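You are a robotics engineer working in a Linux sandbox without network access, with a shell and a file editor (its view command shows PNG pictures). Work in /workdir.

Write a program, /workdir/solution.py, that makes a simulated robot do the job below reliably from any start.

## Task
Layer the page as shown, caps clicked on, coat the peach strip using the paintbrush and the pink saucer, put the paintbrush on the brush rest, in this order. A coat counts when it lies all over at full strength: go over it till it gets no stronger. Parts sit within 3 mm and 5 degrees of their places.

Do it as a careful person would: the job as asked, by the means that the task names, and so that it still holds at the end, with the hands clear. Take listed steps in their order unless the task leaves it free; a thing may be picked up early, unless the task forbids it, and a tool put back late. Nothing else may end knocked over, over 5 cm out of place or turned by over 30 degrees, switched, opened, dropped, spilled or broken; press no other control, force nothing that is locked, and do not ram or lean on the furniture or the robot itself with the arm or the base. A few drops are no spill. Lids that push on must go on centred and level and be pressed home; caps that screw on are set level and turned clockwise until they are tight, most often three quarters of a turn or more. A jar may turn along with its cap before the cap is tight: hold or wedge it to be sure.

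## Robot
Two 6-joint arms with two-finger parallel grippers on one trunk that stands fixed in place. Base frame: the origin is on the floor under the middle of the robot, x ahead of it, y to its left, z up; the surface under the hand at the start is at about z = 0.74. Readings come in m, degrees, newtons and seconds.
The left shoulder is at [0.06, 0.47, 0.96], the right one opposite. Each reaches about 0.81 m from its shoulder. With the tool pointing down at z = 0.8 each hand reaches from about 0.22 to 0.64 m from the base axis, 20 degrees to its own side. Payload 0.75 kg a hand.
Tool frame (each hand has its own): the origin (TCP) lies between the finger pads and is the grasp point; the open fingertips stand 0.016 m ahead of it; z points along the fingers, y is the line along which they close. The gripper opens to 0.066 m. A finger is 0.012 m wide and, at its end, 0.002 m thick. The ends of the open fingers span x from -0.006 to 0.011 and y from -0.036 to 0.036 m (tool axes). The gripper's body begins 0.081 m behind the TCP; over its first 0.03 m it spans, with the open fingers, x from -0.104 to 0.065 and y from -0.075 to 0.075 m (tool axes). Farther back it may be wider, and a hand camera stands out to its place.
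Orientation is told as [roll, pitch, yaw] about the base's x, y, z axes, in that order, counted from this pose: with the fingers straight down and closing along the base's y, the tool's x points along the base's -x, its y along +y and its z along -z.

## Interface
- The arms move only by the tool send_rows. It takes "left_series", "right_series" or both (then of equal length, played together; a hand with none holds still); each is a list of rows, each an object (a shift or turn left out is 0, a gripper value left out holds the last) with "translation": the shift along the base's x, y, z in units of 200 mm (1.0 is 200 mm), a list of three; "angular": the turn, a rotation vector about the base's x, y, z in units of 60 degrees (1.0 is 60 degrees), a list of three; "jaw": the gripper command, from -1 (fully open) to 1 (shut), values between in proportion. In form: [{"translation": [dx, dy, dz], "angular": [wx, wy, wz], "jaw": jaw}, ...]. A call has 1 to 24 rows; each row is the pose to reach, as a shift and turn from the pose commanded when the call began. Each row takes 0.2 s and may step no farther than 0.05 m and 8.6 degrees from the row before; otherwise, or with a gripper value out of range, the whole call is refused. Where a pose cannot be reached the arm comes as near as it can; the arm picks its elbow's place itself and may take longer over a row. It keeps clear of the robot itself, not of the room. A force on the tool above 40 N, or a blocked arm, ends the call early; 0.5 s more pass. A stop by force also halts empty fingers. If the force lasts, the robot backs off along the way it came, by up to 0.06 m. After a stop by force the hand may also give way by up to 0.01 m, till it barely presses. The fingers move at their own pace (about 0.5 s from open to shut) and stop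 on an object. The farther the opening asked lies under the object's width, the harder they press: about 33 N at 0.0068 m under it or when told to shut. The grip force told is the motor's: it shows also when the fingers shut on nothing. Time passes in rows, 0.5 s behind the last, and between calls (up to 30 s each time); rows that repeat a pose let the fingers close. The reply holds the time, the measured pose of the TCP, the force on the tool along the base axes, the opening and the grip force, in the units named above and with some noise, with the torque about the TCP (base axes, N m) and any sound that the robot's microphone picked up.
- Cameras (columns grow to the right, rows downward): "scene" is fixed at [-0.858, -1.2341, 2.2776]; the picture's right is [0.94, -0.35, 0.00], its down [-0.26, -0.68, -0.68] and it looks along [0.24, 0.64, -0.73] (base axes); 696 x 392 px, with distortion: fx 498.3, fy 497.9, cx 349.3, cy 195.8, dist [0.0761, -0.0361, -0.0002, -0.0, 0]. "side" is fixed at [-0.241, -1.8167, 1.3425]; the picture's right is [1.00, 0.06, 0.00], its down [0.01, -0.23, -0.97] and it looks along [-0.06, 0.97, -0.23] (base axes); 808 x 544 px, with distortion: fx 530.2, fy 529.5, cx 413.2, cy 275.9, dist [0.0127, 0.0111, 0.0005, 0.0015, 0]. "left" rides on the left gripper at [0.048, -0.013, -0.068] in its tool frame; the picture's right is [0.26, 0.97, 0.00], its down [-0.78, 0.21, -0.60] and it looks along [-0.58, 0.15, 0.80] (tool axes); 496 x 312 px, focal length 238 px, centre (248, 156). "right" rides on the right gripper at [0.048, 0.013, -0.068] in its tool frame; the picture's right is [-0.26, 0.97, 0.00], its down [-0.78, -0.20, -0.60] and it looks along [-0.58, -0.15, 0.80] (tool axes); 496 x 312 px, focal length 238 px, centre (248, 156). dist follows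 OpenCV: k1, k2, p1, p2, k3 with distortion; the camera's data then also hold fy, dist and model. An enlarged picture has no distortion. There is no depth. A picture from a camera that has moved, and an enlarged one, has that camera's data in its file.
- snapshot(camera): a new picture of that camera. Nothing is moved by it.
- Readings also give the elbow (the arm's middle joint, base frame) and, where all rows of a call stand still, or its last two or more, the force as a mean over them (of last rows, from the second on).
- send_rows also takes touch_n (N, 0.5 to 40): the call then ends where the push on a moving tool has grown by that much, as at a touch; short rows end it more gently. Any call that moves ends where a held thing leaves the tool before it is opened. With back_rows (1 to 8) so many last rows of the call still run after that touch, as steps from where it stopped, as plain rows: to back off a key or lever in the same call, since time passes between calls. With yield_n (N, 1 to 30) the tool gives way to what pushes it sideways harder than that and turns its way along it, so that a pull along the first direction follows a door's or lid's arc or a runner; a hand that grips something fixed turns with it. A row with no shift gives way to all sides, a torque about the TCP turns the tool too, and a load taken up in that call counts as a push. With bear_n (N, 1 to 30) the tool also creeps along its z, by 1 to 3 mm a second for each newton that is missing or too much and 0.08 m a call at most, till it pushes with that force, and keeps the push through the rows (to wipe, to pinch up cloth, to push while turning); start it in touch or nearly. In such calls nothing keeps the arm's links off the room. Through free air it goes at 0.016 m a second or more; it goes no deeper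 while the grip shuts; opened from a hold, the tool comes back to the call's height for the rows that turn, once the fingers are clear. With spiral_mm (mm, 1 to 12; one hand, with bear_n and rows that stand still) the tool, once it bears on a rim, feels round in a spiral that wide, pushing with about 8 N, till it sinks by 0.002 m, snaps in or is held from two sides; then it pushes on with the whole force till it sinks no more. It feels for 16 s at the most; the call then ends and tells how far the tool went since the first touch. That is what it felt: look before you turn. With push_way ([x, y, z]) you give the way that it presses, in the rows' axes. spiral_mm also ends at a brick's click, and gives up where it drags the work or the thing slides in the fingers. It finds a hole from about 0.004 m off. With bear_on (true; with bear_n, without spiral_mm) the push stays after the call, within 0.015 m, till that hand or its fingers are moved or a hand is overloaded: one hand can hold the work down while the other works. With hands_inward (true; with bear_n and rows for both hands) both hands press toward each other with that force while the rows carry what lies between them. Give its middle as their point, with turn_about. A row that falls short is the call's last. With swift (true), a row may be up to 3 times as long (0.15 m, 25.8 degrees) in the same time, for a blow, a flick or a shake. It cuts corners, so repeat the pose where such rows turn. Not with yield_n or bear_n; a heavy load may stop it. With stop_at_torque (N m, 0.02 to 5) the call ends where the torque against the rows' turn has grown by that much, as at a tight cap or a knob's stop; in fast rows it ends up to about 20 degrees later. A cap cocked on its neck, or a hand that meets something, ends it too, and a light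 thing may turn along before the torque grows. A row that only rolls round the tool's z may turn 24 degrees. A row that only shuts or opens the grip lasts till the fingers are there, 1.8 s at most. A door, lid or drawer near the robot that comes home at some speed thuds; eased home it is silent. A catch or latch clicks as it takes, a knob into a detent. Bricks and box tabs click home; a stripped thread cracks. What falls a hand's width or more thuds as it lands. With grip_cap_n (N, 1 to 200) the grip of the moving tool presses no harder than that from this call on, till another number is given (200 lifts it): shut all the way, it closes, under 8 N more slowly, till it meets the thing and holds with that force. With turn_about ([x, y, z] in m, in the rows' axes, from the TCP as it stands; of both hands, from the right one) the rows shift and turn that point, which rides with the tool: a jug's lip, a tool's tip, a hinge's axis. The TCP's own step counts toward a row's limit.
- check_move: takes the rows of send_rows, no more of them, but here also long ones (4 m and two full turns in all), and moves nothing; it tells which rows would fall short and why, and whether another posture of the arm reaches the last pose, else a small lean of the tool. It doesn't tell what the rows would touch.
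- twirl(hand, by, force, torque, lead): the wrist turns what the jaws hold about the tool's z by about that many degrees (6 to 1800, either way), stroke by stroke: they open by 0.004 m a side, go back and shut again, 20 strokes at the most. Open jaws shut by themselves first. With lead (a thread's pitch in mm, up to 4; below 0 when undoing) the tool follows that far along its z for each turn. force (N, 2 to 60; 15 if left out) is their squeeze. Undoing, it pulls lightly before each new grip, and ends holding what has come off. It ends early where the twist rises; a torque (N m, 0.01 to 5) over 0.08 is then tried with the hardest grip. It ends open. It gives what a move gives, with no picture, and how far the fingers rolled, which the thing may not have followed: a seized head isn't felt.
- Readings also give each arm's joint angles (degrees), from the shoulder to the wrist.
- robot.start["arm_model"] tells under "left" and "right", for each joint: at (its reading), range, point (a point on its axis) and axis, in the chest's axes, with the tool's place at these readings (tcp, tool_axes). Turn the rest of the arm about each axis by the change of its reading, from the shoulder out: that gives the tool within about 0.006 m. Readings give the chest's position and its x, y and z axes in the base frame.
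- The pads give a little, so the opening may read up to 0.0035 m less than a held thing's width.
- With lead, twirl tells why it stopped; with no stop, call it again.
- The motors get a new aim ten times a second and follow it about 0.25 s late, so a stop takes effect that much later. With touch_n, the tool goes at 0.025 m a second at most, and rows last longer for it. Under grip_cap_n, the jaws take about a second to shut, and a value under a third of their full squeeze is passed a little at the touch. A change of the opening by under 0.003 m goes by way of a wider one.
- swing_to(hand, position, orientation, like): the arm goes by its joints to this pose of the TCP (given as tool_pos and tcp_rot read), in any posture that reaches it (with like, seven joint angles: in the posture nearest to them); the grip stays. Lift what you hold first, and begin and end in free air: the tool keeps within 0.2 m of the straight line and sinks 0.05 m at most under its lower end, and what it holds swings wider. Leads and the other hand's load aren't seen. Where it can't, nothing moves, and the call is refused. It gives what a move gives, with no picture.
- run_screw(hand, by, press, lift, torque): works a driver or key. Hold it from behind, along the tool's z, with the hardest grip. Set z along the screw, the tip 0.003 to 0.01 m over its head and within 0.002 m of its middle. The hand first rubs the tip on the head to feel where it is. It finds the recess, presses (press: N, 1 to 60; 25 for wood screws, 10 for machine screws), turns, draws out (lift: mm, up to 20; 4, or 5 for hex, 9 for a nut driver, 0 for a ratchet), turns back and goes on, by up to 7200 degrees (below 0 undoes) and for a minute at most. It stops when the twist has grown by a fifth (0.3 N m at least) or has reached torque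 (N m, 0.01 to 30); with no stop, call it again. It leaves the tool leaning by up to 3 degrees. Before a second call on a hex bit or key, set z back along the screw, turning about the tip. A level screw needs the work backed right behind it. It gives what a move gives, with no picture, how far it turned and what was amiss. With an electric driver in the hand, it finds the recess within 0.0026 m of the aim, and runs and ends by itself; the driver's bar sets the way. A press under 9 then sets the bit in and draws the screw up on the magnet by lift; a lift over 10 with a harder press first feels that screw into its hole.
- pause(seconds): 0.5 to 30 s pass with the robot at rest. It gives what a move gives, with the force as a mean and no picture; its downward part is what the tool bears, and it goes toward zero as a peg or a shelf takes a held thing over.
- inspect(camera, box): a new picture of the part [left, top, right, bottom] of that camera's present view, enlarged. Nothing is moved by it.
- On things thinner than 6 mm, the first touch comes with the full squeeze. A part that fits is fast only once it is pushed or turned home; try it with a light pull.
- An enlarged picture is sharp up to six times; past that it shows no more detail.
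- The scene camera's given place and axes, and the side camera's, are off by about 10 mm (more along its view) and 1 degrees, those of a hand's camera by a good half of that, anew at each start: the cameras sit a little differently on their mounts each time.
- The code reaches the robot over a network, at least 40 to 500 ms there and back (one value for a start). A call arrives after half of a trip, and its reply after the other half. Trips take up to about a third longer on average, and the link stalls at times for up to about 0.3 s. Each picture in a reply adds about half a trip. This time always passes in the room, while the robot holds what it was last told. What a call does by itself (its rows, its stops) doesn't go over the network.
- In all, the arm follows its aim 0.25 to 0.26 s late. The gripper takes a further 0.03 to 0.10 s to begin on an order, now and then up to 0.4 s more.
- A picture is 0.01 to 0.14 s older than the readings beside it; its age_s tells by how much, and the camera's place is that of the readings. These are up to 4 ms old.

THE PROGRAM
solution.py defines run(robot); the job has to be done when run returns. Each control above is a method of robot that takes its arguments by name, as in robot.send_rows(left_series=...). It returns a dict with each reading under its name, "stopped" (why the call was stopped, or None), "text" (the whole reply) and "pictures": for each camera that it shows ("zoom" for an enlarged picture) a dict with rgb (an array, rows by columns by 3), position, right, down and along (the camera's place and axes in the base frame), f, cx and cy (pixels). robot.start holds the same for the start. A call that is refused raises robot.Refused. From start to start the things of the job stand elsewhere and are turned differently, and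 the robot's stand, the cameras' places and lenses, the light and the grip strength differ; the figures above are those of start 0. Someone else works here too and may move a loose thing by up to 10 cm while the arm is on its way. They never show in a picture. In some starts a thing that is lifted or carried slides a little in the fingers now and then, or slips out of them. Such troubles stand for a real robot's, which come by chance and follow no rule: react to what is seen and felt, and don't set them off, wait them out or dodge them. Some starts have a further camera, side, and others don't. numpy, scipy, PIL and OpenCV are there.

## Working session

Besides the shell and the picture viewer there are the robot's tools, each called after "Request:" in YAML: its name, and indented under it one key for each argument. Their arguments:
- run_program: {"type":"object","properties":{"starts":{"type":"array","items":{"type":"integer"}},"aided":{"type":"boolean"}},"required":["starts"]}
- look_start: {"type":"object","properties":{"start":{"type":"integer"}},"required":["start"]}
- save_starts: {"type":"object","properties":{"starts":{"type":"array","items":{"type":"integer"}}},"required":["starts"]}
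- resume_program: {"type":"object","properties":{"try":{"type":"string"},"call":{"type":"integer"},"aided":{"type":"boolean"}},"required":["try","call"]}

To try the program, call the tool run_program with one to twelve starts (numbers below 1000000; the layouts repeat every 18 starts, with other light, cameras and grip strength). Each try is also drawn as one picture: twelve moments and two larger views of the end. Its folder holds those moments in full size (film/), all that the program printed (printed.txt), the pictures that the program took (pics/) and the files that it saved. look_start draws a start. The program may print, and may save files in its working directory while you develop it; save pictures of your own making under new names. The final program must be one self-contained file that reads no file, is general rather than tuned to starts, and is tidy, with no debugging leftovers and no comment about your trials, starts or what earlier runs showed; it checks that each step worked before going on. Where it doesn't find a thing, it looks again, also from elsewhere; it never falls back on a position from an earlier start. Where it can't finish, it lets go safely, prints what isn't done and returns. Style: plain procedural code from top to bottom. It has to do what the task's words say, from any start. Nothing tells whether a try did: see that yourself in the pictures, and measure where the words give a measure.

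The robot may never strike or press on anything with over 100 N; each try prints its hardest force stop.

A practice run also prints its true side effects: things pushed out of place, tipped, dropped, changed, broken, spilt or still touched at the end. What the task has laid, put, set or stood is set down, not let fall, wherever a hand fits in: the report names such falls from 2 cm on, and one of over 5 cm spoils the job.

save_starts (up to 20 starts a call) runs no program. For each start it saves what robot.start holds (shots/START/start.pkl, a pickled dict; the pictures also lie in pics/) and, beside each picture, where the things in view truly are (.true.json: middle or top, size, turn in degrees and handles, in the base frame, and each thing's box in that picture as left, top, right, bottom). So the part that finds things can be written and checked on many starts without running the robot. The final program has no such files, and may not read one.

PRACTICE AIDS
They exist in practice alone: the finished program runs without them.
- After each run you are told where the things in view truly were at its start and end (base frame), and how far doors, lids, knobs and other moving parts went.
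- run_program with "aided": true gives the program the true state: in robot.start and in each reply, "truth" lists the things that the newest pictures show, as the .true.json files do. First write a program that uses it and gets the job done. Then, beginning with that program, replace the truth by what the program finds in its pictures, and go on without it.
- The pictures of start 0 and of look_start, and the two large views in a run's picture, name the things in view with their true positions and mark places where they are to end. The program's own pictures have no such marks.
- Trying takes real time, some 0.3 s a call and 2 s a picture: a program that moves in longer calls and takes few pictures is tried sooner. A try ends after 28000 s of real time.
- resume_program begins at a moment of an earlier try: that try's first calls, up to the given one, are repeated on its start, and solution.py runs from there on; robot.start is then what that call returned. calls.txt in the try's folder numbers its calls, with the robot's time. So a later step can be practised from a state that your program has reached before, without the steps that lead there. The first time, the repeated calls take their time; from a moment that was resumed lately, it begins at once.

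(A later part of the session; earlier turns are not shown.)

```bash
cd /workdir; cat src/85_brush*; cat src/15_things*
```

```text
# ---------------------------------------------------------------- the brush

PAINT_TOP, PAINT_HALF, STROKE_END = PAGE_TOP + 3 * LAYER, (0.074, 0.023), 0.06
BRUSH_OPENING, BRUSH_RELEASE = 0.03, 0.022
SHALLOW, DEEP = (6 * MM, 4.5 * MM), (12 * MM, 10.5 * MM, 9 * MM)


def brush_pose(place, yaw, slope=0.0):
    return pose(place, rz(yaw) @ ry(slope))


def level_brush(frame):
    return brush_pose(frame[:3, 3], bearing(frame[:, 0]), -np.arcsin(frame[2, 0]))


def rolled(grip, degrees):
    """The grip, rolled about the handle."""
    return pose(rotation=rx(degrees * DEG)) @ grip


def roll_of(grip):
    return np.arctan2(grip[2, 1], abs(grip[1, 1])) * np.sign(grip[1, 1]) / DEG


def brush_grips(xs, pitches, depths, ways=(1,)):
    """Poses of the tool in the brush's frame; pitches are counted toward the bristles, from across the handle."""
    return [Record(tool=grasp(np.array([x, 0, 0]), (way < 0) * np.pi, way * pitch * DEG, -below), x=x, pitch=pitch, score=100 * below)
            for x, pitch, below, way in product(xs, pitches, depths, ways)]


def rate_grips(frame, grips, heights):
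    """Plans to take a brush that lies at that pose, one for each of these grips that can be had."""
    plans, points = [], hand_points(BRUSH_OPENING)
    for grip in grips:
        tool = level_brush(frame) @ grip.tool
        score = grip.score + ease(world.right, tool, points, heights)
        plans.append(Record(score=score, arm=world.right, thing=world.brush, tool=tool, width=BRUSH_OPENING, grip=grip))
    return sorted((plan for plan in plans if plan.score > -np.inf), key=lambda plan: -plan.score)


def plan_laying(frame, grip, heights):
    """The best pose of the tool to lay the brush there, so nearly flat that it settles flat; None if there is none."""
    plans, points = [], hand_points(BRUSH_RELEASE)
    for askew, drop in product((0, 0.3, 0.6), (1, 2.5, 4, 7)):
        tool = shifted(frame @ rolled(grip, -askew * roll_of(grip)), drop * MM * UP)
        plans.append(Record(score=ease(world.right, tool, points, heights) - askew - drop / 5, tool=tool))
    return best(plans)


def lay_brush(frame):
    arm = world.right
    plan = plan_laying(frame, arm.grip, relief(world.brush))
    if not plan:
        raise Setback("the paintbrush has shifted in the fingers")
    set_down(arm, plan.tool, BRUSH_RELEASE)
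    see_brush()


def see_brush():
    """Find the brush anew from above."""
    brush = world.brush
    view = look_at(world.right, brush.pose[:3, 3], 0.22)
    fit = locate([view], brush, level_brush(brush.pose), np.r_[4 * MM, 3 * MM, MM, 5 * DEG, 2 * DEG, 3 * DEG], 9)
    brush.pose, brush.lost = fit.pose, not fit.seen
    lay_flat(brush)
    seek(brush)


def carrying_grips(heights):
    """Grips with which the brush can be taken from level ground and laid across the empty supports of a strip."""
    grips = brush_grips((0.015, 0, -0.015, -0.076), (15, 30, 45), SHALLOW)
    for grip in grips:
        layings = [plan_laying(ON_SUPPORTS, rolled(grip.tool, roll), heights) for roll in (-30, 30)]
        grip.score += min(laying.score if laying else -3 for laying in layings) - 12 * abs(grip.x - 0.005)
    return [grip for grip in grips if plan_laying(ON_SUPPORTS, grip.tool, heights)]


def clear_places(heights):
    """Poses in which the brush would lie flat, with a score for how far it is from all else."""
    bare = [cv2.distanceTransform(np.uint8(abs(heights[0] - ground) < MM), cv2.DIST_L2, 3) * CELL for ground in (BOARD_TOP, 0)]
    places = []
    for x, y, yaw in product(np.arange(-0.08, 0.101, 0.02), np.arange(-0.54, -0.19, 0.015), range(-45, 106, 15)):
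        for ground, clearances in zip((BOARD_TOP, 0), bare):
            frame = brush_pose([x, y, ground + 6.5 * MM], yaw * DEG)
            ends = carry(frame, np.linspace([-0.096, 0, 0], BRUSH_TIP, 12))
            clearance = height_at(clearances, ends).min()
            if clearance > 0.014 and abs(ends[:, 0]).max() < 0.17 and ends[:, 1].min() > -0.56:
                places.append((min(clearance, 0.04) * 60, frame))
    return sorted(places, key=lambda pair: -pair[0])


def move_brush_aside():
    """Lay the brush flat on a clear spot."""
    brush, arm = world.brush, world.right
    seek(brush)
    grips = brush_grips((0.015, 0, 0.03, -0.02, 0.045, -0.04), (0, 15, -15, 30, -30), (7.5 * MM, *SHALLOW), (1, -1))
    for grip in grips:
        grip.score -= 15 * abs(grip.x - 0.015) + abs(grip.pitch) / 40 + 0.4 * grip.score
    heights, points, plans = relief(brush), hand_points(BRUSH_OPENING), []
    takes = rate_grips(brush.pose, grips, heights)[:10]
    later_grips = sorted(carrying_grips(relief(brush, *world.strips, *world.caps)), key=lambda grip: -grip.score)[:6]
    for clear, frame in clear_places(heights)[:80]:
        for later, plan in product(rate_grips(frame, later_grips, heights)[:1], takes):
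            goal = frame @ plan.grip.tool
            goal = shifted(goal, max(1.5 * MM, frame[2, 3] - 5.5 * MM - carry(goal, FINGER_TIP)[:, 2].min()) * UP)
            plans.append(Record(score=plan.score + clear + later.score + ease(arm, goal, points, heights), take=plan, goal=goal))
    plan = best(plans)
    if not plan:
        raise Trouble("the paintbrush can't be gripped")
    take(plan.take)
    set_down(arm, plan.goal, BRUSH_OPENING)
    see_brush()


# ---------------------------------------------------------------- the things

def block(size, spacing=0.02):
    """Points on the top and bottom of a box that stands on its origin."""
    xs, ys = (np.linspace(-side / 2, side / 2, 2 + int(side / spacing)) for side in size[:2])
    return np.array([(x, y, z) for x in xs for y in ys for z in (0, size[2])])


def turned(profile, sides=24):
    """Points of a round thing, from pairs of radius and height in mm."""
    angles = np.arange(sides) * 2 * np.pi / sides
    return np.array([(r * np.cos(a), r * np.sin(a), z) for r, z in profile for a in angles]) * MM


def rod(sections):
    """Points of a thing along x, from its sections: place, half width and half height in mm."""
    angles = np.arange(12) * np.pi / 6
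    return np.array([(x, wide * np.cos(a), high * np.sin(a)) for x, wide, high in sections for a in angles]) * MM


def body(kind, frame, points, **more):
    return Record(kind=kind, pose=frame, points=points, lost=False, **more)


BOARD_TOP, PAGE_TOP, LAYER = 0.009, 0.021, 0.004
POST_X, POST_Y, POST_FREE = 0.086, 0.040, 0.008
STRIP_LENGTH = 0.2
STRIP_WIDTH = {"blue": 0.056, "black": 0.036, "peach": 0.058}
WIDTH = {"cap": 0.014, "brush": 0.0105, **STRIP_WIDTH}
NAMES = {"brush": "paintbrush", "saucer": "saucer", "cap": "cap", **{kind: kind + " strip" for kind in STRIP_WIDTH}}
SUPPLY = (("blue", -0.15), ("blue", 0.225), ("black", 0.305), ("black", 0.375), ("peach", 0.138))
LAYERS = (("blue", (-POST_Y, POST_Y)), ("black", (-POST_Y, POST_Y)), ("peach", (0.0,)))
POSTS = ((1, 1, 2), (1, -1, 2), (-1, 1, 2), (-1, -1, 2), (1, 0, 3), (-1, 0, 3))
CAP = turned(((6.9, -6), (6.9, 4.8), (1, 7.4)))
HANDLE = rod([(x, r, r) for x, r in ((-96, 3.5), (-80, 4.4), (-60, 5.3), (-40, 5.9), (-20, 6.3), (0, 6.5), (20, 6.4), (45, 5.7))])
FERRULE = rod(((58, 5.8, 5), (82, 9.4, 2.9), (95.5, 10.5, 2.3)))
BRISTLES = rod(((96, 10.5, 2.2), (105, 11.7, 2.2), (118, 11.8, 0.5)))
BRUSH = np.vstack([HANDLE, FERRULE, BRISTLES])
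BRUSH_TIP = np.array([0.118, 0, 0])
ON_REST, ON_SUPPORTS = pose([-0.024, -0.235, 0.030]), pose([-0.008, SUPPLY[0][1], 0.0265])
SAUCER = turned(((34, -6), (40, 6.5)))
POOL = turned(((32, 4),))
PARTS = {"brush": (("handle", HANDLE), ("ferrule", FERRULE), ("bristles", BRISTLES)), "saucer": (("paint", POOL),)}
LEAFLET_FOOT, LEAFLET_SLOPE, LEAFLET_SIDE, LEAFLET_TOP = 0.18, 2.0, 0.36, 0.28

FINGER_TIP = np.array([[-1.2, 0, 16], [-1.2, 2, 16], [8.4, 0, 16], [8.4, 1.6, 16]]) * MM
FINGER_WAIST = np.array([[-11.4, 2.8, -12], [-11.4, 12, -12], [13.9, 2.8, -12], [13.9, 14.1, -12]]) * MM
FINGER_ROOT = np.array([[-21, 4, -36], [-21, 24, -36], [19.5, 4, -36], [19.5, 25, -36],
                        [-28, 4, -56], [-28, 27, -56], [26, 4, -56], [26, 27, -56]]) * MM
PAD_MIDDLE = 3.6 * MM
HAND_BODY = np.vstack([block((0.169, 0.15, 0.03)) + [-0.0195, 0, -0.111], block((0.13, 0.11, 0.06)) + [0, 0, -0.2],
                       block((0.02, 0.05, 0.02)) + [0.048, 0, -0.081]])

CELL, CORNER, CELLS = 0.002, np.array([-0.5, -0.9]), np.array([550, 900])
ROOMS = np.array([0, 2, 4, 6, 10, 14]) * MM


def lay_out_board():
    world.board = body("board", pose(), block((0.3, 0.84, BOARD_TOP), 0.08))
    world.page = body("page", pose([0, -0.0015, PAGE_TOP]), block((0.21, 0.143, 0), 0.05))
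    world.strips = [body(kind, pose([0, y, PAGE_TOP]), block((STRIP_LENGTH, STRIP_WIDTH[kind], LAYER)))
                    for kind, y in SUPPLY]
    world.posts = [body("post", pose([x * POST_X, y * POST_Y, PAGE_TOP + layers * LAYER]),
                        turned(((2.5, 0), (2.5, 6), (1.2, 8)), 12), cap=None) for x, y, layers in POSTS]
    boxes = [((0, 0), (0.232, 0.168, PAGE_TOP))]
    boxes += [((x, y), (0.01, STRIP_WIDTH[kind] - 0.02, PAGE_TOP)) for kind, y in SUPPLY for x in (-0.052, 0.052)]
    boxes += [((x, ON_REST[1, 3] + y), (0.011, wide, high)) for x in (-0.07, 0.02)
              for y, wide, high in ((0, 0.04, 0.025), (-0.016, 0.008, 0.033), (0.016, 0.008, 0.033))]
    world.fixtures = [body("block", pose([x, y, 0]), block(size, 1)) for (x, y), size in boxes]
    world.caps, world.brush, world.saucer = [], body("brush", ON_REST, BRUSH), body("saucer", ON_REST, SAUCER)
    world.brush.lost = world.saucer.lost = True


def things():
    known = [world.board, *world.fixtures, *world.posts, *world.strips, *world.caps, world.brush, world.saucer]
    return [thing for thing in known if not thing.lost]


def solids(*without):
    return [thing for thing in things() if thing.kind in ("board", "block", *STRIP_WIDTH) and thing not in without]


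def finger_points(width, side, *parts):
    return (np.vstack(parts) + [0, width / 2, 0]) * [1, side, 1]


def hand_points(width):
    """Points all over the hand; those far from the fingertips stand out by a margin."""
    sections = np.vstack([np.linspace(FINGER_TIP, FINGER_WAIST, 9), np.linspace(FINGER_WAIST, FINGER_ROOT[:4], 4)[1:],
                          FINGER_ROOT[None, 4:]])
    finger = np.concatenate([sections, (sections[:, :2] + sections[:, 2:]) / 2], axis=1).reshape(-1, 3)
    return np.vstack([finger_points(width, -1, finger), finger_points(width, 1, finger), HAND_BODY + [0, 0, 4 * MM]])


def cells(points):
    return np.clip(np.round((np.asarray(points)[..., :2] - CORNER) / CELL), 0, CELLS - 1).astype(np.int32)


def relief(*without, more=()):
    """Maps of how high things stand over the table, with the things widened by each of ROOMS."""
    parts = []
    for thing in [*things(), *more]:
        if thing not in without:
            points, along = carry(thing.pose, thing.points), thing.points[:, 0]
            cuts = np.unique(along) if thing.kind in ("brush", *STRIP_WIDTH) else (-1, 1)
            parts += [points[(along >= a) & (along <= b)] for a, b in zip(cuts, cuts[1:])]
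    heights = np.zeros(CELLS, np.float32)
    for part in sorted(parts, key=lambda part: part[:, 2].max()):
        cv2.fillConvexPoly(heights, cv2.convexHull(cells(part)[:, ::-1].copy()), float(part[:, 2].max()))
    xs, ys = (CORNER[i] + CELL * np.arange(CELLS[i]) for i in (0, 1))
    leaflet = np.outer(np.clip((xs - LEAFLET_FOOT) * LEAFLET_SLOPE, 0, LEAFLET_TOP), abs(ys) < LEAFLET_SIDE)
    heights = np.maximum(heights, leaflet, dtype=np.float32)
    discs = [cv2.getStructuringElement(cv2.MORPH_ELLIPSE, (2 * round(r / CELL) + 1,) * 2) for r in ROOMS]
    return np.array([cv2.dilate(heights, disc) for disc in discs])


def height_at(heights, points):
    at = cells(points)
    return heights[..., at[..., 0], at[..., 1]]


def height_over(heights, points):
    return points[..., 2] - height_at(heights, points)


def room(heights, points):
    """How far these points could shift sideways without meeting anything; negative where they already do."""
    return ROOMS[(height_over(heights, points) > 0).all(-1)].max(initial=-1)
```

```bash
cd /workdir; cat src/10_geometry.py src/20_arm.py
```

```text
"""Layer the journal page, cap its posts, coat the peach strip and lay the brush on its rest.

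Places are kept in the board's frame: its origin lies on the table under the middle of the page,
x runs along the strips, away from the robot, and z up. Each arm finds this frame, and the errors
of its own joints and camera, by fitting known outlines to the pictures of its hand camera.
"""
import re
from itertools import product

import cv2
import numpy as np
from scipy.ndimage import map_coordinates, maximum_filter1d, uniform_filter1d
from scipy.spatial.transform import Rotation

MM = 0.001
DEG = np.pi / 180
UP = np.array([0.0, 0.0, 1.0])


class Record:
    """Named values."""

    def __init__(self, **values):
        vars(self).update(values)


class Trouble(Exception):
    """A step can't be done."""


class Setback(Exception):
    """A step has gone wrong and is to be begun again."""


world = Record()


# ---------------------------------------------------------------- geometry

def rx(a):
    return np.array([[1, 0, 0], [0, np.cos(a), -np.sin(a)], [0, np.sin(a), np.cos(a)]])


def ry(a):
    return np.array([[np.cos(a), 0, np.sin(a)], [0, 1, 0], [-np.sin(a), 0, np.cos(a)]])


def rz(a):
    return np.array([[np.cos(a), -np.sin(a), 0], [np.sin(a), np.cos(a), 0], [0, 0, 1]])


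def turn(vector):
    return cv2.Rodrigues(np.array(vector, float))[0]


def turn_vector(rotation):
    return Rotation.from_matrix(rotation).as_rotvec()


def pose(place=(0, 0, 0), rotation=np.eye(3)):
    result = np.eye(4)
    result[:3, :3], result[:3, 3] = rotation, place
    return result


def inverse(frame):
    return np.linalg.inv(frame)


def carry(frame, points):
    return np.asarray(points) @ frame[:3, :3].T + frame[:3, 3]


def shifted(frame, by):
    return pose(frame[:3, 3] + by, frame[:3, :3])


def nudge(six):
    return pose(six[:3], turn(six[3:]))


def difference(a, b):
    """The shift and turn from pose a to pose b, in a's axes."""
    step = inverse(a) @ b
    return np.r_[step[:3, 3], turn_vector(step[:3, :3])]


def between(a, b, step, step_turn):
    """Poses on the straight way from a (left out) to b."""
    shift, vector = b[:3, 3] - a[:3, 3], turn_vector(b[:3, :3] @ a[:3, :3].T)
    count = int(max(norm(shift) / step, norm(vector) / step_turn)) + 1
    return [pose(a[:3, 3] + shift * t, turn(vector * t) @ a[:3, :3]) for t in np.arange(1, count + 1) / count]


def norm(vectors):
    return np.linalg.norm(vectors, axis=-1)


def spread(shift_mm, turn_deg):
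    """Uncertainty of a pose, as six numbers."""
    return np.r_[np.ones(3) * shift_mm * MM, np.ones(3) * turn_deg * DEG]


def bearing(vector):
    return np.arctan2(vector[1], vector[0])


def tilt(frame):
    return np.arccos(np.clip(frame[2, 2], -1, 1))


def wrap(angle, period=2 * np.pi):
    return (angle + period / 2) % period - period / 2

# ---------------------------------------------------------------- the arms

TABLE_HEIGHT = 0.74
DOWN = np.diag([-1.0, 1.0, -1.0])
FLANGE = np.array([[0.0, 0, 1], [0, 1, 0], [-1, 0, 0]])
UPPER_ARM, FOREARM, HAND = np.hypot(0.3, 0.06), 0.3, 0.1998
LONGEST = 0.597
ELBOW_BEND = np.arctan2(0.06, 0.3)
JOINT_LOW = np.array([-170, -98, 15, -160, 14, -168]) * DEG
JOINT_HIGH = np.array([170, 69, 170, 160, 120, 168]) * DEG
FRICTION = np.array([0.14, 0.8, 0.3, 0.15, 0.2, 0.2]) * DEG
AT_REST = np.array([0, 0.4, 0, 0, 0, 0])
STIFFNESS = np.array([55, 240, 260, 45, 100, 10])
WIDEST = 0.066
HEADROOM, LOOSE_HEIGHT, HOVER = 0.012, 0.036, 0.035
TRUNK_FRONT, TRUNK_TOP = 0.18, 0.835
HEIGHT_WEIGHT = 0.55
TOUCH = 9


def hand_pose(place, yaw=0.0, pitch=0.0):
    """Fingers down, closing across the heading yaw, and leaning toward that heading by pitch."""
    return pose(place, rz(yaw) @ ry(-pitch) @ DOWN)


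def forward(side, q):
    """The tool's pose as seen from the shoulder."""
    base = rz(side * q[0])
    forearm = base @ ry(q[1] + q[2] - np.pi / 2)
    tool = forearm @ rx(side * q[3]) @ ry(q[4]) @ rx(side * q[5]) @ FLANGE
    return pose(base @ ry(q[1]) @ [0.06, 0, 0.3] + forearm[:, 0] * FOREARM + tool[:, 2] * HAND, tool)


def backward(side, tool):
    """Joint angles for a pose as seen from the shoulder; out of reach, the elbow comes out straight."""
    wrist = tool[:3, 3] - HAND * tool[:3, 2]
    bend = np.arccos(np.clip((wrist @ wrist - UPPER_ARM ** 2 - FOREARM ** 2) / (2 * UPPER_ARM * FOREARM), -1, 1))
    swing = np.arctan2(wrist[1], wrist[0])
    lean = np.arctan2(np.hypot(*wrist[:2]), wrist[2]) - ELBOW_BEND
    lean -= np.arctan2(FOREARM * np.sin(bend), UPPER_ARM + FOREARM * np.cos(bend))
    rest = (rz(swing) @ ry(lean + bend + ELBOW_BEND - np.pi / 2)).T @ tool[:3, :3] @ FLANGE.T
    return np.array([side * swing, lean, bend + ELBOW_BEND, side * np.arctan2(rest[1, 0], -rest[2, 0]),
                     np.arccos(np.clip(rest[0, 0], -1, 1)), side * np.arctan2(rest[0, 1], rest[0, 2])])


def levers(side, q):
    """How the tool shifts and turns with each joint; one row to a joint."""
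    tool = forward(side, q)
    moved = [forward(side, q + step) for step in np.eye(6) * 1e-4]
    return np.array([np.r_[m[:3, 3] - tool[:3, 3], turn_vector(m[:3, :3] @ tool[:3, :3].T)] for m in moved]) / 1e-4


def make_arm(name, side):
    along = np.array([-0.5762, -0.153 * side, 0.8029])
    right = np.array([-0.2561 * side, 0.9667, -0.0015])
    axes = Rotation.from_matrix(np.array([right, np.cross(along, right), along]).T).as_matrix()
    told_mount = pose([0.0475, 0.0128 * side, -0.0679 - 0.0003 * side], axes)
    base = np.array([0.06, -0.47 * side, 0.96])
    return Record(name=name, side=side, base=base, told_mount=told_mount, mount=told_mount,
                  offsets=np.zeros(6), shoulder=base - TABLE_HEIGHT * UP, sightings=[], command=None,
                  seen_mount=None, jaw=WIDEST, focal=238.0, held=None, grip=None)


def told_pose(arm):
    angles = world.reply[arm.name + "_tcp_rot"]
    return pose(world.reply[arm.name + "_tool_pos"], Rotation.from_euler("xyz", angles, degrees=True).as_matrix() @ DOWN)


def told_joints(arm):
    return backward(arm.side, shifted(told_pose(arm), -arm.base))


def tool_at(arm, q):
    """Where the tool truly is at these joint readings."""
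    return shifted(forward(arm.side, q + arm.offsets), arm.shoulder)


def joints_for(arm, tool):
    return backward(arm.side, shifted(tool, -arm.shoulder)) - arm.offsets


def where(arm):
    return tool_at(arm, told_joints(arm))


def opening(arm):
    return world.reply[arm.name + "_gripper_width"]


def push(arm):
    """The upward force on the tool."""
    return world.reply[arm.name + "_ft_force"][2]


def note(reply):
    """Keep the newest readings, and all sounds in their order."""
    world.reply = reply
    world.sounds += re.findall(r"\w+", " ".join(re.findall(r"^heard: (.*)", reply["text"], re.MULTILINE)))


def slack(arm, tool):
    """How far the joints are from their limits at this pose; negative where it can't be reached."""
    q = joints_for(arm, tool)
    wrist = norm(tool[:3, 3] - HAND * tool[:3, 2] - arm.shoulder)
    spare = min((q - JOINT_LOW).min(), (JOINT_HIGH - q).min(), (LONGEST - wrist) * 10)
    if spare > 0:
        hand = carry(shifted(forward(arm.side, q), arm.base), HAND_BODY)
        spare = min(spare, 15 * np.maximum(hand[:, 0] - TRUNK_FRONT, hand[:, 2] - TRUNK_TOP).min())
    return spare


def command_for(arm, q, way=0):
    """The command that brings the joints to q against their sag and their friction, moving that way."""
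    upper, fore = np.sin(q[1] + ELBOW_BEND), np.sin(q[1] + q[2])
    sag = np.array([0, -0.6 * upper - 0.85 * fore, -0.5 * fore, 0, -0.15, 0]) * DEG
    return shifted(forward(arm.side, q + sag + way * FRICTION), arm.base)


def swing(arm, q):
    """Go to these joint readings by an absolute move, after which the command is known exactly."""
    arm.command = command_for(arm, q)
    angles = Rotation.from_matrix(arm.command[:3, :3] @ DOWN).as_euler("xyz", degrees=True)
    try:
        note(world.robot.swing_to(hand=arm.name, position=arm.command[:3, 3].tolist(), orientation=angles.tolist(),
                                  like=np.insert(q / DEG, 2, 0).tolist()))
    except world.robot.Refused:
        arm.command = told_pose(arm)


def send(arm, commands, **options):
    """Play these commands as rows. A row that the arm falls short of is passed over."""
    shortfalls = 0
    while commands:
        rows = []
        for command in commands:
            rows += between(rows[-1] if rows else arm.command, command, 0.048, 8.3 * DEG)
        series = [{"translation": ((row[:3, 3] - arm.command[:3, 3]) / 0.2).tolist(),
                   "angular": (turn_vector(row[:3, :3] @ arm.command[:3, :3].T) / (60 * DEG)).tolist(),
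                   "jaw": 1 - 2 * arm.jaw / WIDEST} for row in rows[:24]]
        note(world.robot.send_rows(**{arm.name + "_series": series}, **options))
        stopped, short = world.reply["stopped"], re.search(r"out of reach.*?rows? (\d+)", world.reply["text"])
        arm.command, commands = rows[len(series) - 1], rows[int(short[1]) if short else 24:]
        if stopped or short:
            swing(arm, told_joints(arm))
        if arm.held and opening(arm) < WIDTH[arm.held.kind] - 0.007:
            arm.held.pose, arm.held.lost, arm.held = where(arm) @ inverse(arm.grip), True, None
            raise Setback("something has slipped from the fingers")
        shortfalls += bool(short)
        if stopped or shortfalls > 6:
            raise Setback(stopped or "the arm falls short")


def follow(arm, path, **options):
    """Run through these joint readings, one to a row, and come to rest at the last."""
    commands, last, way = [], told_joints(arm), np.zeros(6)
    for q in path:
        way = np.where(abs(q - last) > 0.02 * DEG, np.sign(q - last), way)
        commands.append(command_for(arm, q, way))
        last = q
    send(arm, commands + [commands[-1], command_for(arm, last, AT_REST)], **options)


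def move(arm, *goals, step=0.03, **options):
    """Move the tool through these poses along straight lines."""
    path, last = [], where(arm)
    for goal in goals:
        path += [joints_for(arm, tool) for tool in between(last, goal, step, 6 * DEG)]
        last = goal
    follow(arm, path, **options)


def laden_hand(arm):
    """Points all over the hand and what it holds, in the tool's frame."""
    points = hand_points(max(arm.jaw, opening(arm)))
    return np.vstack([points, carry(inverse(arm.grip), arm.held.points)]) if arm.held else points


def travel(arm, goal, step=0.035):
    """Go to goal just above all that stands in the way, turning the joints evenly."""
    heights, points = relief(arm.held)[-1].clip(LOOSE_HEIGHT) * bool(arm.sightings), laden_hand(arm)

    def lift(tool):
        return max(0, HEADROOM - height_over(heights, carry(tool, points)).min())

    start = where(arm)
    first, last = (joints_for(arm, within_reach(arm, shifted(end, lift(end) * UP))) for end in (start, goal))
    count = int(abs(last - first) @ [0.8, 0.8, 0.6, 0.4, 0.4, 0.2] / 0.008) + 2
    tools = [tool_at(arm, q) for q in np.linspace(first, last, count)]
    lifts = uniform_filter1d(maximum_filter1d([lift(tool) for tool in tools], 13), 7)
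    tools = [within_reach(arm, shifted(tool, by * UP)) for tool, by in zip(tools, lifts)]
    path = between(start, tools[0], step, 6 * DEG) + tools[:1] * int(tools[0][2, 3] > start[2, 3] + 5 * MM)
    for tool in tools[1:-1]:
        gap = difference(path[-1], tool)
        if norm(gap[:3]) > 0.8 * step or norm(gap[3:]) > 6 * DEG:
            path.append(tool)
    path += tools[-1:] * int(tools[-1][2, 3] > goal[2, 3] + 5 * MM) + tools[-1:] + between(tools[-1], goal, step, 6 * DEG)
    follow(arm, [joints_for(arm, tool) for tool in path])


def within_reach(arm, tool):
    """The pose, drawn toward the shoulder if the arm is too short for it."""
    wrist = tool[:3, 3] - HAND * tool[:3, 2] - arm.shoulder
    most = np.sqrt(max(LONGEST ** 2 - wrist[2] ** 2, 0.01))
    return shifted(tool, wrist * [1, 1, 0] * min(0, most / norm(wrist[:2]) - 1))


def park(arm):
    rest = hand_pose(arm.shoulder + [0.24, 0.02 * arm.side, 0.02])
    if norm(where(arm)[:3, 3] - rest[:3, 3]) > 0.03:
        travel(arm, rest)


def make_way(arm):
    """Send the other arm home, unless it watches this one paint."""
    if arm.held is not world.brush:
        park(world.left if arm is world.right else world.right)


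def off_by(arm, goal, points):
    """How far these points of the tool are from their places, sideways or (counting less) in height."""
    gaps = carry(goal, points) - carry(where(arm), points)
    return max(norm(gaps[:, :2]).max(), abs(gaps[:, 2]).max() * HEIGHT_WEIGHT)


def settle(arm, goal, within=0.8 * MM, points=((0, 0, 0),), tries=6):
    """Edge toward goal till these points of the tool are that near. Returns how near they are.

    The joint that lifts the upper arm sticks, so the others do the fine work. A touch ends it.
    """
    def misses(q):
        tool = tool_at(arm, q)
        return np.r_[((carry(goal, points) - carry(tool, points)) * [1, 1, HEIGHT_WEIGHT]).ravel(), difference(tool, goal)[3:] * 0.03]

    first = None
    for _ in range(tries):
        if off_by(arm, goal, points) < within or push(arm) > TOUCH:
            break
        q = told_joints(arm)
        if abs(joints_for(arm, goal) - q)[1] > 0.6 * DEG:
            move(arm, goal)
            first = None
            continue
        if first is None:
            first, change, way = backward(arm.side, shifted(arm.command, -arm.base)), np.zeros(6), np.zeros(6)
        slopes = np.array([misses(q) - misses(q + step) for step in np.diag([1, 0, 1, 1, 1, 1]) * 1e-4]).T / 1e-4
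        step = np.linalg.solve(slopes.T @ slopes + np.eye(6) * 0.03 ** 2, slopes.T @ misses(q))
        moving = abs(step) * norm(slopes.T) > 0.15 * MM
        change += moving * (step + 0.6 * FRICTION * (np.sign(step) - way))
        way = np.where(moving, np.sign(step), way)
        change[1] = -np.clip(change[2] + change[4], -0.6 * DEG, 0.6 * DEG)
        send(arm, [shifted(forward(arm.side, first + change), arm.base)])
    return off_by(arm, goal, points)


def press(arm, goal, force):
    """Go down to goal and push straight down there with about that force."""
    q = joints_for(arm, goal)
    down = -levers(arm.side, q)[:, 2]
    send(arm, [command_for(arm, q + down * force / STIFFNESS, np.sign(down) * (abs(down) > 0.05))] * 4)


def set_jaw(arm, width, force=None):
    arm.jaw = float(np.clip(width, 0, WIDEST))
    send(arm, [arm.command], **({"grip_cap_n": force} if force else {}))
    return opening(arm)
```

```bash
cd /workdir; cat src/30_vision.py src/40_calibration.py
```

```text
# ---------------------------------------------------------------- pictures

CUES = {"page": (0, 0, 0.7), "board": (-0.8, -0.8, 1.0), "blue": (-0.8, 0, 0.8), "peach": (0.9, 0, -0.35),
        "black": (0, -0.3, -0.7), "finger": (-0.4, -0.4, -0.2),
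        "handle": (0.1, 0, 0.6), "ferrule": (0.1, 0, 0.6), "paint": (0.4, -1.0, 0.6), "bristles": (0.5, -1.0, 0.5)}


def view_of(arm, picture):
    axes = Rotation.from_matrix(np.array([picture["right"], picture["down"], picture["along"]]).T).as_matrix()
    told = pose(picture["position"], axes) @ inverse(arm.told_mount)
    rgb = cv2.GaussianBlur(picture["rgb"].astype(np.float32), (0, 0), 0.7)
    view = Record(arm=arm, rgb=rgb, f=picture["f"], centre=np.array([picture["cx"], picture["cy"]]) - 0.5,
                  q=backward(arm.side, shifted(told, -arm.base)), width=opening(arm), cues={})
    return place_view(view)


def place_view(view):
    """Work out where the camera was, and what its own fingers hide."""
    view.tool = tool_at(view.arm, view.q)
    view.eye = view.tool @ view.arm.mount
    if view.arm.held:
        view.arm.held.pose = view.tool @ inverse(view.arm.grip)
    hidden = np.zeros(view.rgb.shape[:2], np.uint8)
    for side in (-1, 1):
        for parts in ((FINGER_TIP, FINGER_WAIST), (FINGER_WAIST, FINGER_ROOT)):
            fill(hidden, view, carry(view.tool, finger_points(view.width, side, *parts)))
    view.fingers = cv2.dilate(hidden, np.ones((7, 7))) > 0
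    return view


def look(arm, at=None, span=0.1):
    """A picture of the hand's camera; with at, one enlarged to show that span around that place."""
    if at is None:
        reply = world.robot.snapshot(camera=arm.name)
    else:
        seen = carry(inverse(where(arm) @ arm.mount), at)
        half = np.clip(arm.focal * span / seen[2], 84, 496) / 2 * np.array([1, 312 / 496])
        middle = np.clip(arm.focal * seen[:2] / seen[2] + [248, 156], half, [496, 312] - half)
        reply = world.robot.inspect(camera=arm.name, box=[int(v) for v in np.r_[middle - half, middle + half]])
    return view_of(arm, next(iter(reply["pictures"].values())))


def project(view, points):
    seen = carry(inverse(view.eye), points)
    return view.f * seen[..., :2] / np.maximum(seen[..., 2:], MM) + view.centre


def depth(view, points):
    return (np.asarray(points) - view.eye[:3, 3]) @ view.eye[:3, 2]


def in_picture(view, pixels, margin=1):
    return ((pixels >= margin) & (pixels <= np.array(view.rgb.shape[1::-1]) - 1 - margin)).all(-1)


def sample(image, pixels, order=1):
    return map_coordinates(image, [pixels[..., 1], pixels[..., 0]], order=order, mode="nearest")


def fill(mask, view, points):
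    points = points[depth(view, points) > 0.008]
    if len(points) > 2:
        cv2.fillConvexPoly(mask, cv2.convexHull(project(view, points).round().astype(np.int32)), 1)
    return mask


def from_above(view, xs, ys, height):
    """The picture spread on a level grid (rows along x), and where it shows that level."""
    grid = np.dstack([*np.meshgrid(xs, ys, indexing="ij"), np.full((len(xs), len(ys)), height)])
    pixels = project(view, grid).astype(np.float32)
    shown = in_picture(view, pixels) & (depth(view, grid) > 0.02) & ~sample(view.fingers, pixels, 0)
    return cv2.remap(view.rgb, pixels[..., 0], pixels[..., 1], cv2.INTER_LINEAR), shown


def brassiness(rgb):
    return (rgb[..., 1] - rgb[..., 2]) / (rgb[..., 1] + 12)


def cue(view, kind):
    """A picture in which things of that kind are brighter than what is around them."""
    if kind not in view.cues:
        if kind in ("handle", "ferrule"):
            view.cues[kind] = 0.7 * view.rgb.min(-1)
        elif kind == "bristles":
            view.cues[kind] = 150 * view.rgb @ np.float32(CUES[kind]) / (view.rgb[..., 1] + 30)
        elif kind in CUES:
            view.cues[kind] = view.rgb @ np.float32(CUES[kind])
        else:
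            view.cues[kind] = 100 * brassiness(view.rgb).clip(0.1, 0.52)
    return view.cues[kind]


def outline(view, points, spacing):
    """Points along the silhouette of a convex thing, with their pixels and outward normals."""
    points = points[depth(view, points) > 0.015]
    if len(points) < 4:
        return np.zeros((0, 3)), np.zeros((0, 2)), np.zeros((0, 2))
    ring = cv2.convexHull(project(view, points).astype(np.float32), returnPoints=False)[:, 0]
    corners = points[np.r_[ring, ring[0]]]
    pixels, depths = project(view, corners), depth(view, corners)
    sides = np.diff(pixels, axis=0)
    run = np.r_[0, np.cumsum(norm(sides))]
    at = np.arange(spacing / 2, run[-1], spacing)
    i = np.searchsorted(run, at) - 1
    t = ((at - run[i]) / norm(sides)[i])[:, None]
    deep = t * depths[i, None] / (t * depths[i, None] + (1 - t) * depths[i + 1, None])
    found = pixels[i] + t * sides[i]
    keep = in_picture(view, found, 3)
    normals = sides[i, ::-1] * [1, -1] / norm(sides)[i, None]
    return (corners[i] + deep * (corners[i + 1] - corners[i]))[keep], found[keep], normals[keep]


def behind(view, points, things):
    """Which of these points lie behind the box around one of the things."""
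    hidden = np.zeros(len(points), bool)
    for thing in things:
        into = inverse(thing.pose)
        eye = carry(into, view.eye[:3, 3])
        rays = carry(into, points) - eye + 1e-9
        bounds = np.array([thing.points.min(0) - [MM, MM, 0], thing.points.max(0) + [MM, MM, 0]])
        cuts = (bounds[:, None] - eye) / rays
        enter, leave = cuts.min(0).max(1), cuts.max(0).min(1)
        hidden |= (enter < leave) & (enter < 1 - 0.7 * MM / norm(rays)) & (leave > 0)
    return hidden


def trace(view, thing, frame, reach, covers):
    """Seek the thing's edges within reach (pixels) of its silhouette at that pose.

    Returns the silhouette's points, the pixels found for them, their normals and all points that were sought.
    """
    points, pixels, normals = outline(view, carry(frame, thing.points), 4)
    if thing.kind == "finger":
        free = carry(inverse(frame), points)[:, 2] > FINGER_WAIST[0, 2] + 2 * MM
    else:
        back = carry(thing.pose @ inverse(frame), points)
        free = ~sample(view.fingers, pixels, 0) & ~behind(view, back, [c for c in covers if c is not thing])
    if thing.kind in STRIP_WIDTH:
        rise = thing.points[:, 2].max() - carry(inverse(frame), points)[:, 2:]
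        free &= ((pixels - project(view, points + rise * frame[:3, 2])) * normals).sum(1) < 1
    points, pixels, normals = points[free], pixels[free], normals[free]
    steps = np.arange(-reach - 1, reach + 1.1, 0.5)
    across = sample(cue(view, thing.kind), pixels[:, None] + steps[:, None] * normals[:, None])
    across = np.maximum.accumulate(across[:, ::-1], axis=1)[:, ::-1]
    if thing.kind not in CUES and reach < 6:
        across = np.minimum(across, across[:, -1:] + 22)
    drop = across[:, :-2] - across[:, 2:]
    best = drop.argmax(1) if len(drop) else np.zeros(0, int)
    i = np.flatnonzero((best > 0) & (best < drop.shape[1] - 1) & (drop.max(1, initial=0) > (4 if thing.kind in CUES else 1.5)))
    before, peak, after = (drop[i, best[i] + k] for k in (-1, 0, 1))
    out = steps[best[i] + 1] + 0.25 * (before - after) / (before - 2 * peak + after - 1e-6)
    return points[i], pixels[i] + out[:, None] * normals[i], normals[i], points


def align(pairs, frame, doubt, reach, covers=()):
    """Move things as one, about frame and within doubt, till their outlines fit; pairs holds (view, thing).

    Returns the move, its information matrix, and the edge points sought and those that fit, with their count and share.
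    """
    moved = np.eye(4)
    for reach in [reach] + [r for r in (30, 20, 13, 9, 6, 4, 3, 2) if r <= reach]:
        traces = [(view, *trace(view, thing, moved @ thing.pose, reach, covers)) for view, thing in pairs]
        traces = [(view, carry(inverse(moved), points), *rest) for view, points, *rest in traces]
        for _ in range(4):
            misses, slopes, now = [], [], moved @ frame
            for view, points, pixels, normals, _ in traces:
                points = carry(moved, points)
                shown = project(view, points)
                inward = -((shown - view.centre) * normals).sum(1, keepdims=True)
                pull = np.hstack([view.f * normals, inward]) / depth(view, points)[:, None]
                pull = pull @ view.eye[:3, :3].T @ now[:3, :3]
                misses.append(((pixels - shown) * normals).sum(1))
                slopes.append(np.hstack([pull, np.cross(carry(inverse(now), points), pull)]))
            misses, slopes = np.concatenate(misses), np.vstack(slopes)
            weights = 1 / (1 + (misses / (0.3 + reach / 6)) ** 2)
            information = slopes.T @ (slopes * weights[:, None])
            step = np.linalg.solve(information + np.diag(doubt ** -2),
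                                   slopes.T @ (weights * misses) - difference(frame, now) / doubt ** 2)
            moved = now @ nudge(step) @ inverse(frame)
    fitting = carry(moved, np.vstack([found[1] for found in traces]))[abs(misses) < 1]
    sought = np.vstack([found[-1] for found in traces])
    return Record(moved=moved, information=information, fitting=fitting, sought=sought,
                  count=len(fitting), share=len(fitting) / max(1, len(sought)))


def locate(views, thing, frame, doubt, reach, about=None):
    """Fit one thing to the views, from that pose on. The result also holds its pose and whether it is seen there."""
    parts = [body(kind, frame, points) for kind, points in PARTS.get(thing.kind, [(thing.kind, thing.points)])]
    pairs = [(view, part) for view in views for part in parts]
    fit = align(pairs, frame if about is None else about, doubt, reach, solids(thing))
    fit.pose, fit.seen = fit.moved @ frame, fit.count > 15 and fit.share > (0.35 if thing is world.right.held is world.brush else 0.45)
    if thing.kind in STRIP_WIDTH:
        fitting, sought = (sum(abs(carry(inverse(fit.pose), points)[:, 0]) > STRIP_LENGTH / 2 - 0.3 * MM)
                           for points in (fit.fitting, fit.sought))
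        fit.seen = fit.seen and fitting > 0.35 * sought
    return fit

# ---------------------------------------------------------------- calibration

TOUR = {"left": ((-0.14, 0.25, 0.20, 0, -10), (-0.13, 0.10, 0.13, 35, 5), (-0.07, 0.14, 0.13, -50, 15),
                 (0.0, 0.04, 0.22, -25, 0), (-0.08, 0.02, 0.12, -45, 30), (-0.14, 0.02, 0.2, -15, -15)),
        "right": ((-0.13, -0.05, 0.22, 10, -12), (-0.13, -0.06, 0.11, -20, 5), (-0.07, -0.07, 0.12, 50, 25),
                  (0.08, -0.12, 0.2, 25, -10), (0.02, -0.26, 0.2, 80, -20), (0.08, -0.38, 0.22, 0, -20),
                  (-0.13, -0.42, 0.22, 0, -20), (-0.17, -0.47, 0.18, 60, -25), (-0.13, -0.24, 0.22, 0, -20))}


def find_board(view):
    """Match the pattern of page and strips to the view. Returns the move from where it was expected."""
    cell = 0.005
    xs, ys = np.arange(-0.4, 0.9, cell), np.arange(-0.9, 0.9, cell)
    top, shown = from_above(view, xs, ys, PAGE_TOP)
    red, green, blue = cv2.split(cv2.blur(top, (3, 3)))
    level = np.median(green[shown]) if shown.any() else 128
    classes = np.dstack([blue - red > 8, (blue > level) & (abs(red - blue) < 0.16 * red),
                         (green < level) & (red > blue) & (red < 1.75 * blue)])
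    classes = ((classes - 0.4) * shown[..., None]).astype(np.float32)
    best = (-np.inf, None)
    for yaw in np.arange(-18, 19, 3) * DEG:
        pattern = np.zeros((110, 190, 3), np.float32)
        layers = [(world.board, (0, 0, 0.4)), (world.page, (0, 1, 0))]
        for thing, weight in layers + [(s, (2 * (s.kind == "blue"), 0, 0)) for s in world.strips]:
            cells = carry(pose(rotation=rz(yaw)) @ thing.pose, thing.points)[:, 1::-1] / cell + [95, 55]
            cv2.fillConvexPoly(pattern, cv2.convexHull(cells.round().astype(np.int32)), weight)
        _, score, _, (column, row) = cv2.minMaxLoc(cv2.matchTemplate(classes, pattern, cv2.TM_CCORR))
        if score > best[0]:
            best = (score, pose([xs[row + 55], ys[column + 95], 0], rz(yaw)))
    return best[1]


def landmarks():
    loose = (world.left.held, world.right.held)
    return [world.board, world.page] + [s for s in world.strips if s.kind != "black" and not s.lost and s not in loose]


def sight(view, reach=6, doubt=spread(3, 1), least=60):
    """Find the camera's true pose from the landmarks, and calibrate the arm anew with it."""
    fit = align([(view, thing) for thing in landmarks()], view.eye, doubt, reach, [world.board, world.page, *world.strips])
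    if fit.count < least or fit.share < 0.35:
        return False
    unsure = np.linalg.inv(fit.information / 4 + np.diag(doubt ** -2))
    view.arm.sightings.append((view.q, inverse(fit.moved) @ view.eye, unsure))
    calibrate(view.arm)
    place_view(view)
    return True


def calibrate(arm):
    """Fit the joints' offsets, the shoulder's place and the camera's mount to all sightings, the newest above all."""
    weights = [np.linalg.inv(np.linalg.cholesky(unsure + np.diag(spread(0.5, 0.12) ** 2)))
               for _, _, unsure in arm.sightings[:-1]]
    weights.append(np.linalg.inv(np.linalg.cholesky(arm.sightings[-1][2] + np.diag(spread(0.15, 0.06) ** 2))))
    height = arm.base[2] - TABLE_HEIGHT

    seen_mount, mount_weight = arm.seen_mount

    def misses(x):
        mount = seen_mount @ nudge(x[9:])
        found = [weight @ difference(eye, shifted(forward(arm.side, q + x[:6]), x[6:9]) @ mount)
                 for (q, eye, _), weight in zip(arm.sightings, weights)]
        return np.r_[np.concatenate(found), x[:6] / (3 * DEG), (x[8] - height) / 0.005, mount_weight @ x[9:]]

    x, trust = np.r_[arm.offsets, arm.shoulder, difference(seen_mount, arm.mount)], np.ones(6 * len(weights) + 13)
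    for _ in range(6):
        now = misses(x)
        slopes = np.array([misses(x + step) - now for step in np.eye(len(x)) * 1e-5]).T / 1e-5
        step = np.linalg.lstsq(slopes * trust[:, None], -now * trust, rcond=None)[0]
        x = x + step
        trust[:-13] = np.repeat((1 + (misses(x)[:-13].reshape(-1, 6) ** 2).sum(1) / 20) ** -0.5, 6)
        if abs(step).max() < 1e-4 and trust.min() > 0.7:
            break
    arm.offsets, arm.shoulder, arm.mount = x[:6], x[6:9], seen_mount @ nudge(x[9:])


def fit_mount(arm, views):
    """Find where the camera sits on the hand from the outlines of the fingers at several openings."""
    best = None
    for shift in np.vstack([np.zeros(3), np.eye(3), -np.eye(3)]) * 8 * MM:
        arm.mount = shifted(arm.told_mount, shift)
        pairs = [(place_view(view), body("finger", view.tool, finger_points(view.width, side, FINGER_TIP, FINGER_WAIST)))
                 for view in views for side in (-1, 1)]
        fit = align(pairs, views[0].eye, spread(8, 0.7), 30)
        if best is None or fit.count > best[0].count:
            best = (fit, inverse(views[0].tool) @ inverse(fit.moved) @ views[0].eye)
        if fit.share > 0.85:
            break
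    fit, arm.mount = best
    arm.seen_mount = (arm.mount, np.linalg.cholesky(fit.information + np.diag(spread(8, 0.7) ** -2)).T)
    return fit.share > 0.7


def find_self(arm, view):
    """A sighting for an arm that isn't calibrated yet."""
    if arm.sightings and sight(view, 13, spread(20, 3), 80):
        return True
    view.eye = inverse(find_board(view)) @ view.eye
    return sight(view, 13, spread(30, 6), 100)


def tour(arm):
    """Views of this arm's half of the table, from several sides."""
    make_way(arm)
    arm.jaw, views = arm.jaw if arm.held else WIDEST, []
    for x, y, z, yaw, pitch in TOUR[arm.name]:
        travel(arm, within_reach(arm, hand_pose([x, y, z], yaw * DEG, pitch * DEG)))
        views.append(look(arm))
        find_self(arm, views[-1])
    return [place_view(view) for view in views]


def calibrate_arm(arm):
    """Find the board and the arm's own errors. Returns the views taken on the way."""
    make_way(arm)
    for ahead, across in ((0.27, 0.42), (0.33, 0.42), (0.27, 0.28), (0.33, 0.55), (0.22, 0.5)):
        travel(arm, hand_pose(arm.shoulder + [ahead, across * arm.side, 0.0]))
        views = []
        for width in (0.012, 0.038, WIDEST):
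            set_jaw(arm, width)
            views.append(look(arm))
        if fit_mount(arm, views) and find_self(arm, place_view(views[-1])):
            break
    else:
        raise Trouble("the %s camera doesn't find the board" % arm.name)
    views = views[-1:] + tour(arm)
    if len(arm.sightings) < 4:
        raise Trouble("the %s camera loses sight of the board" % arm.name)
    return [place_view(view) for view in views]
```

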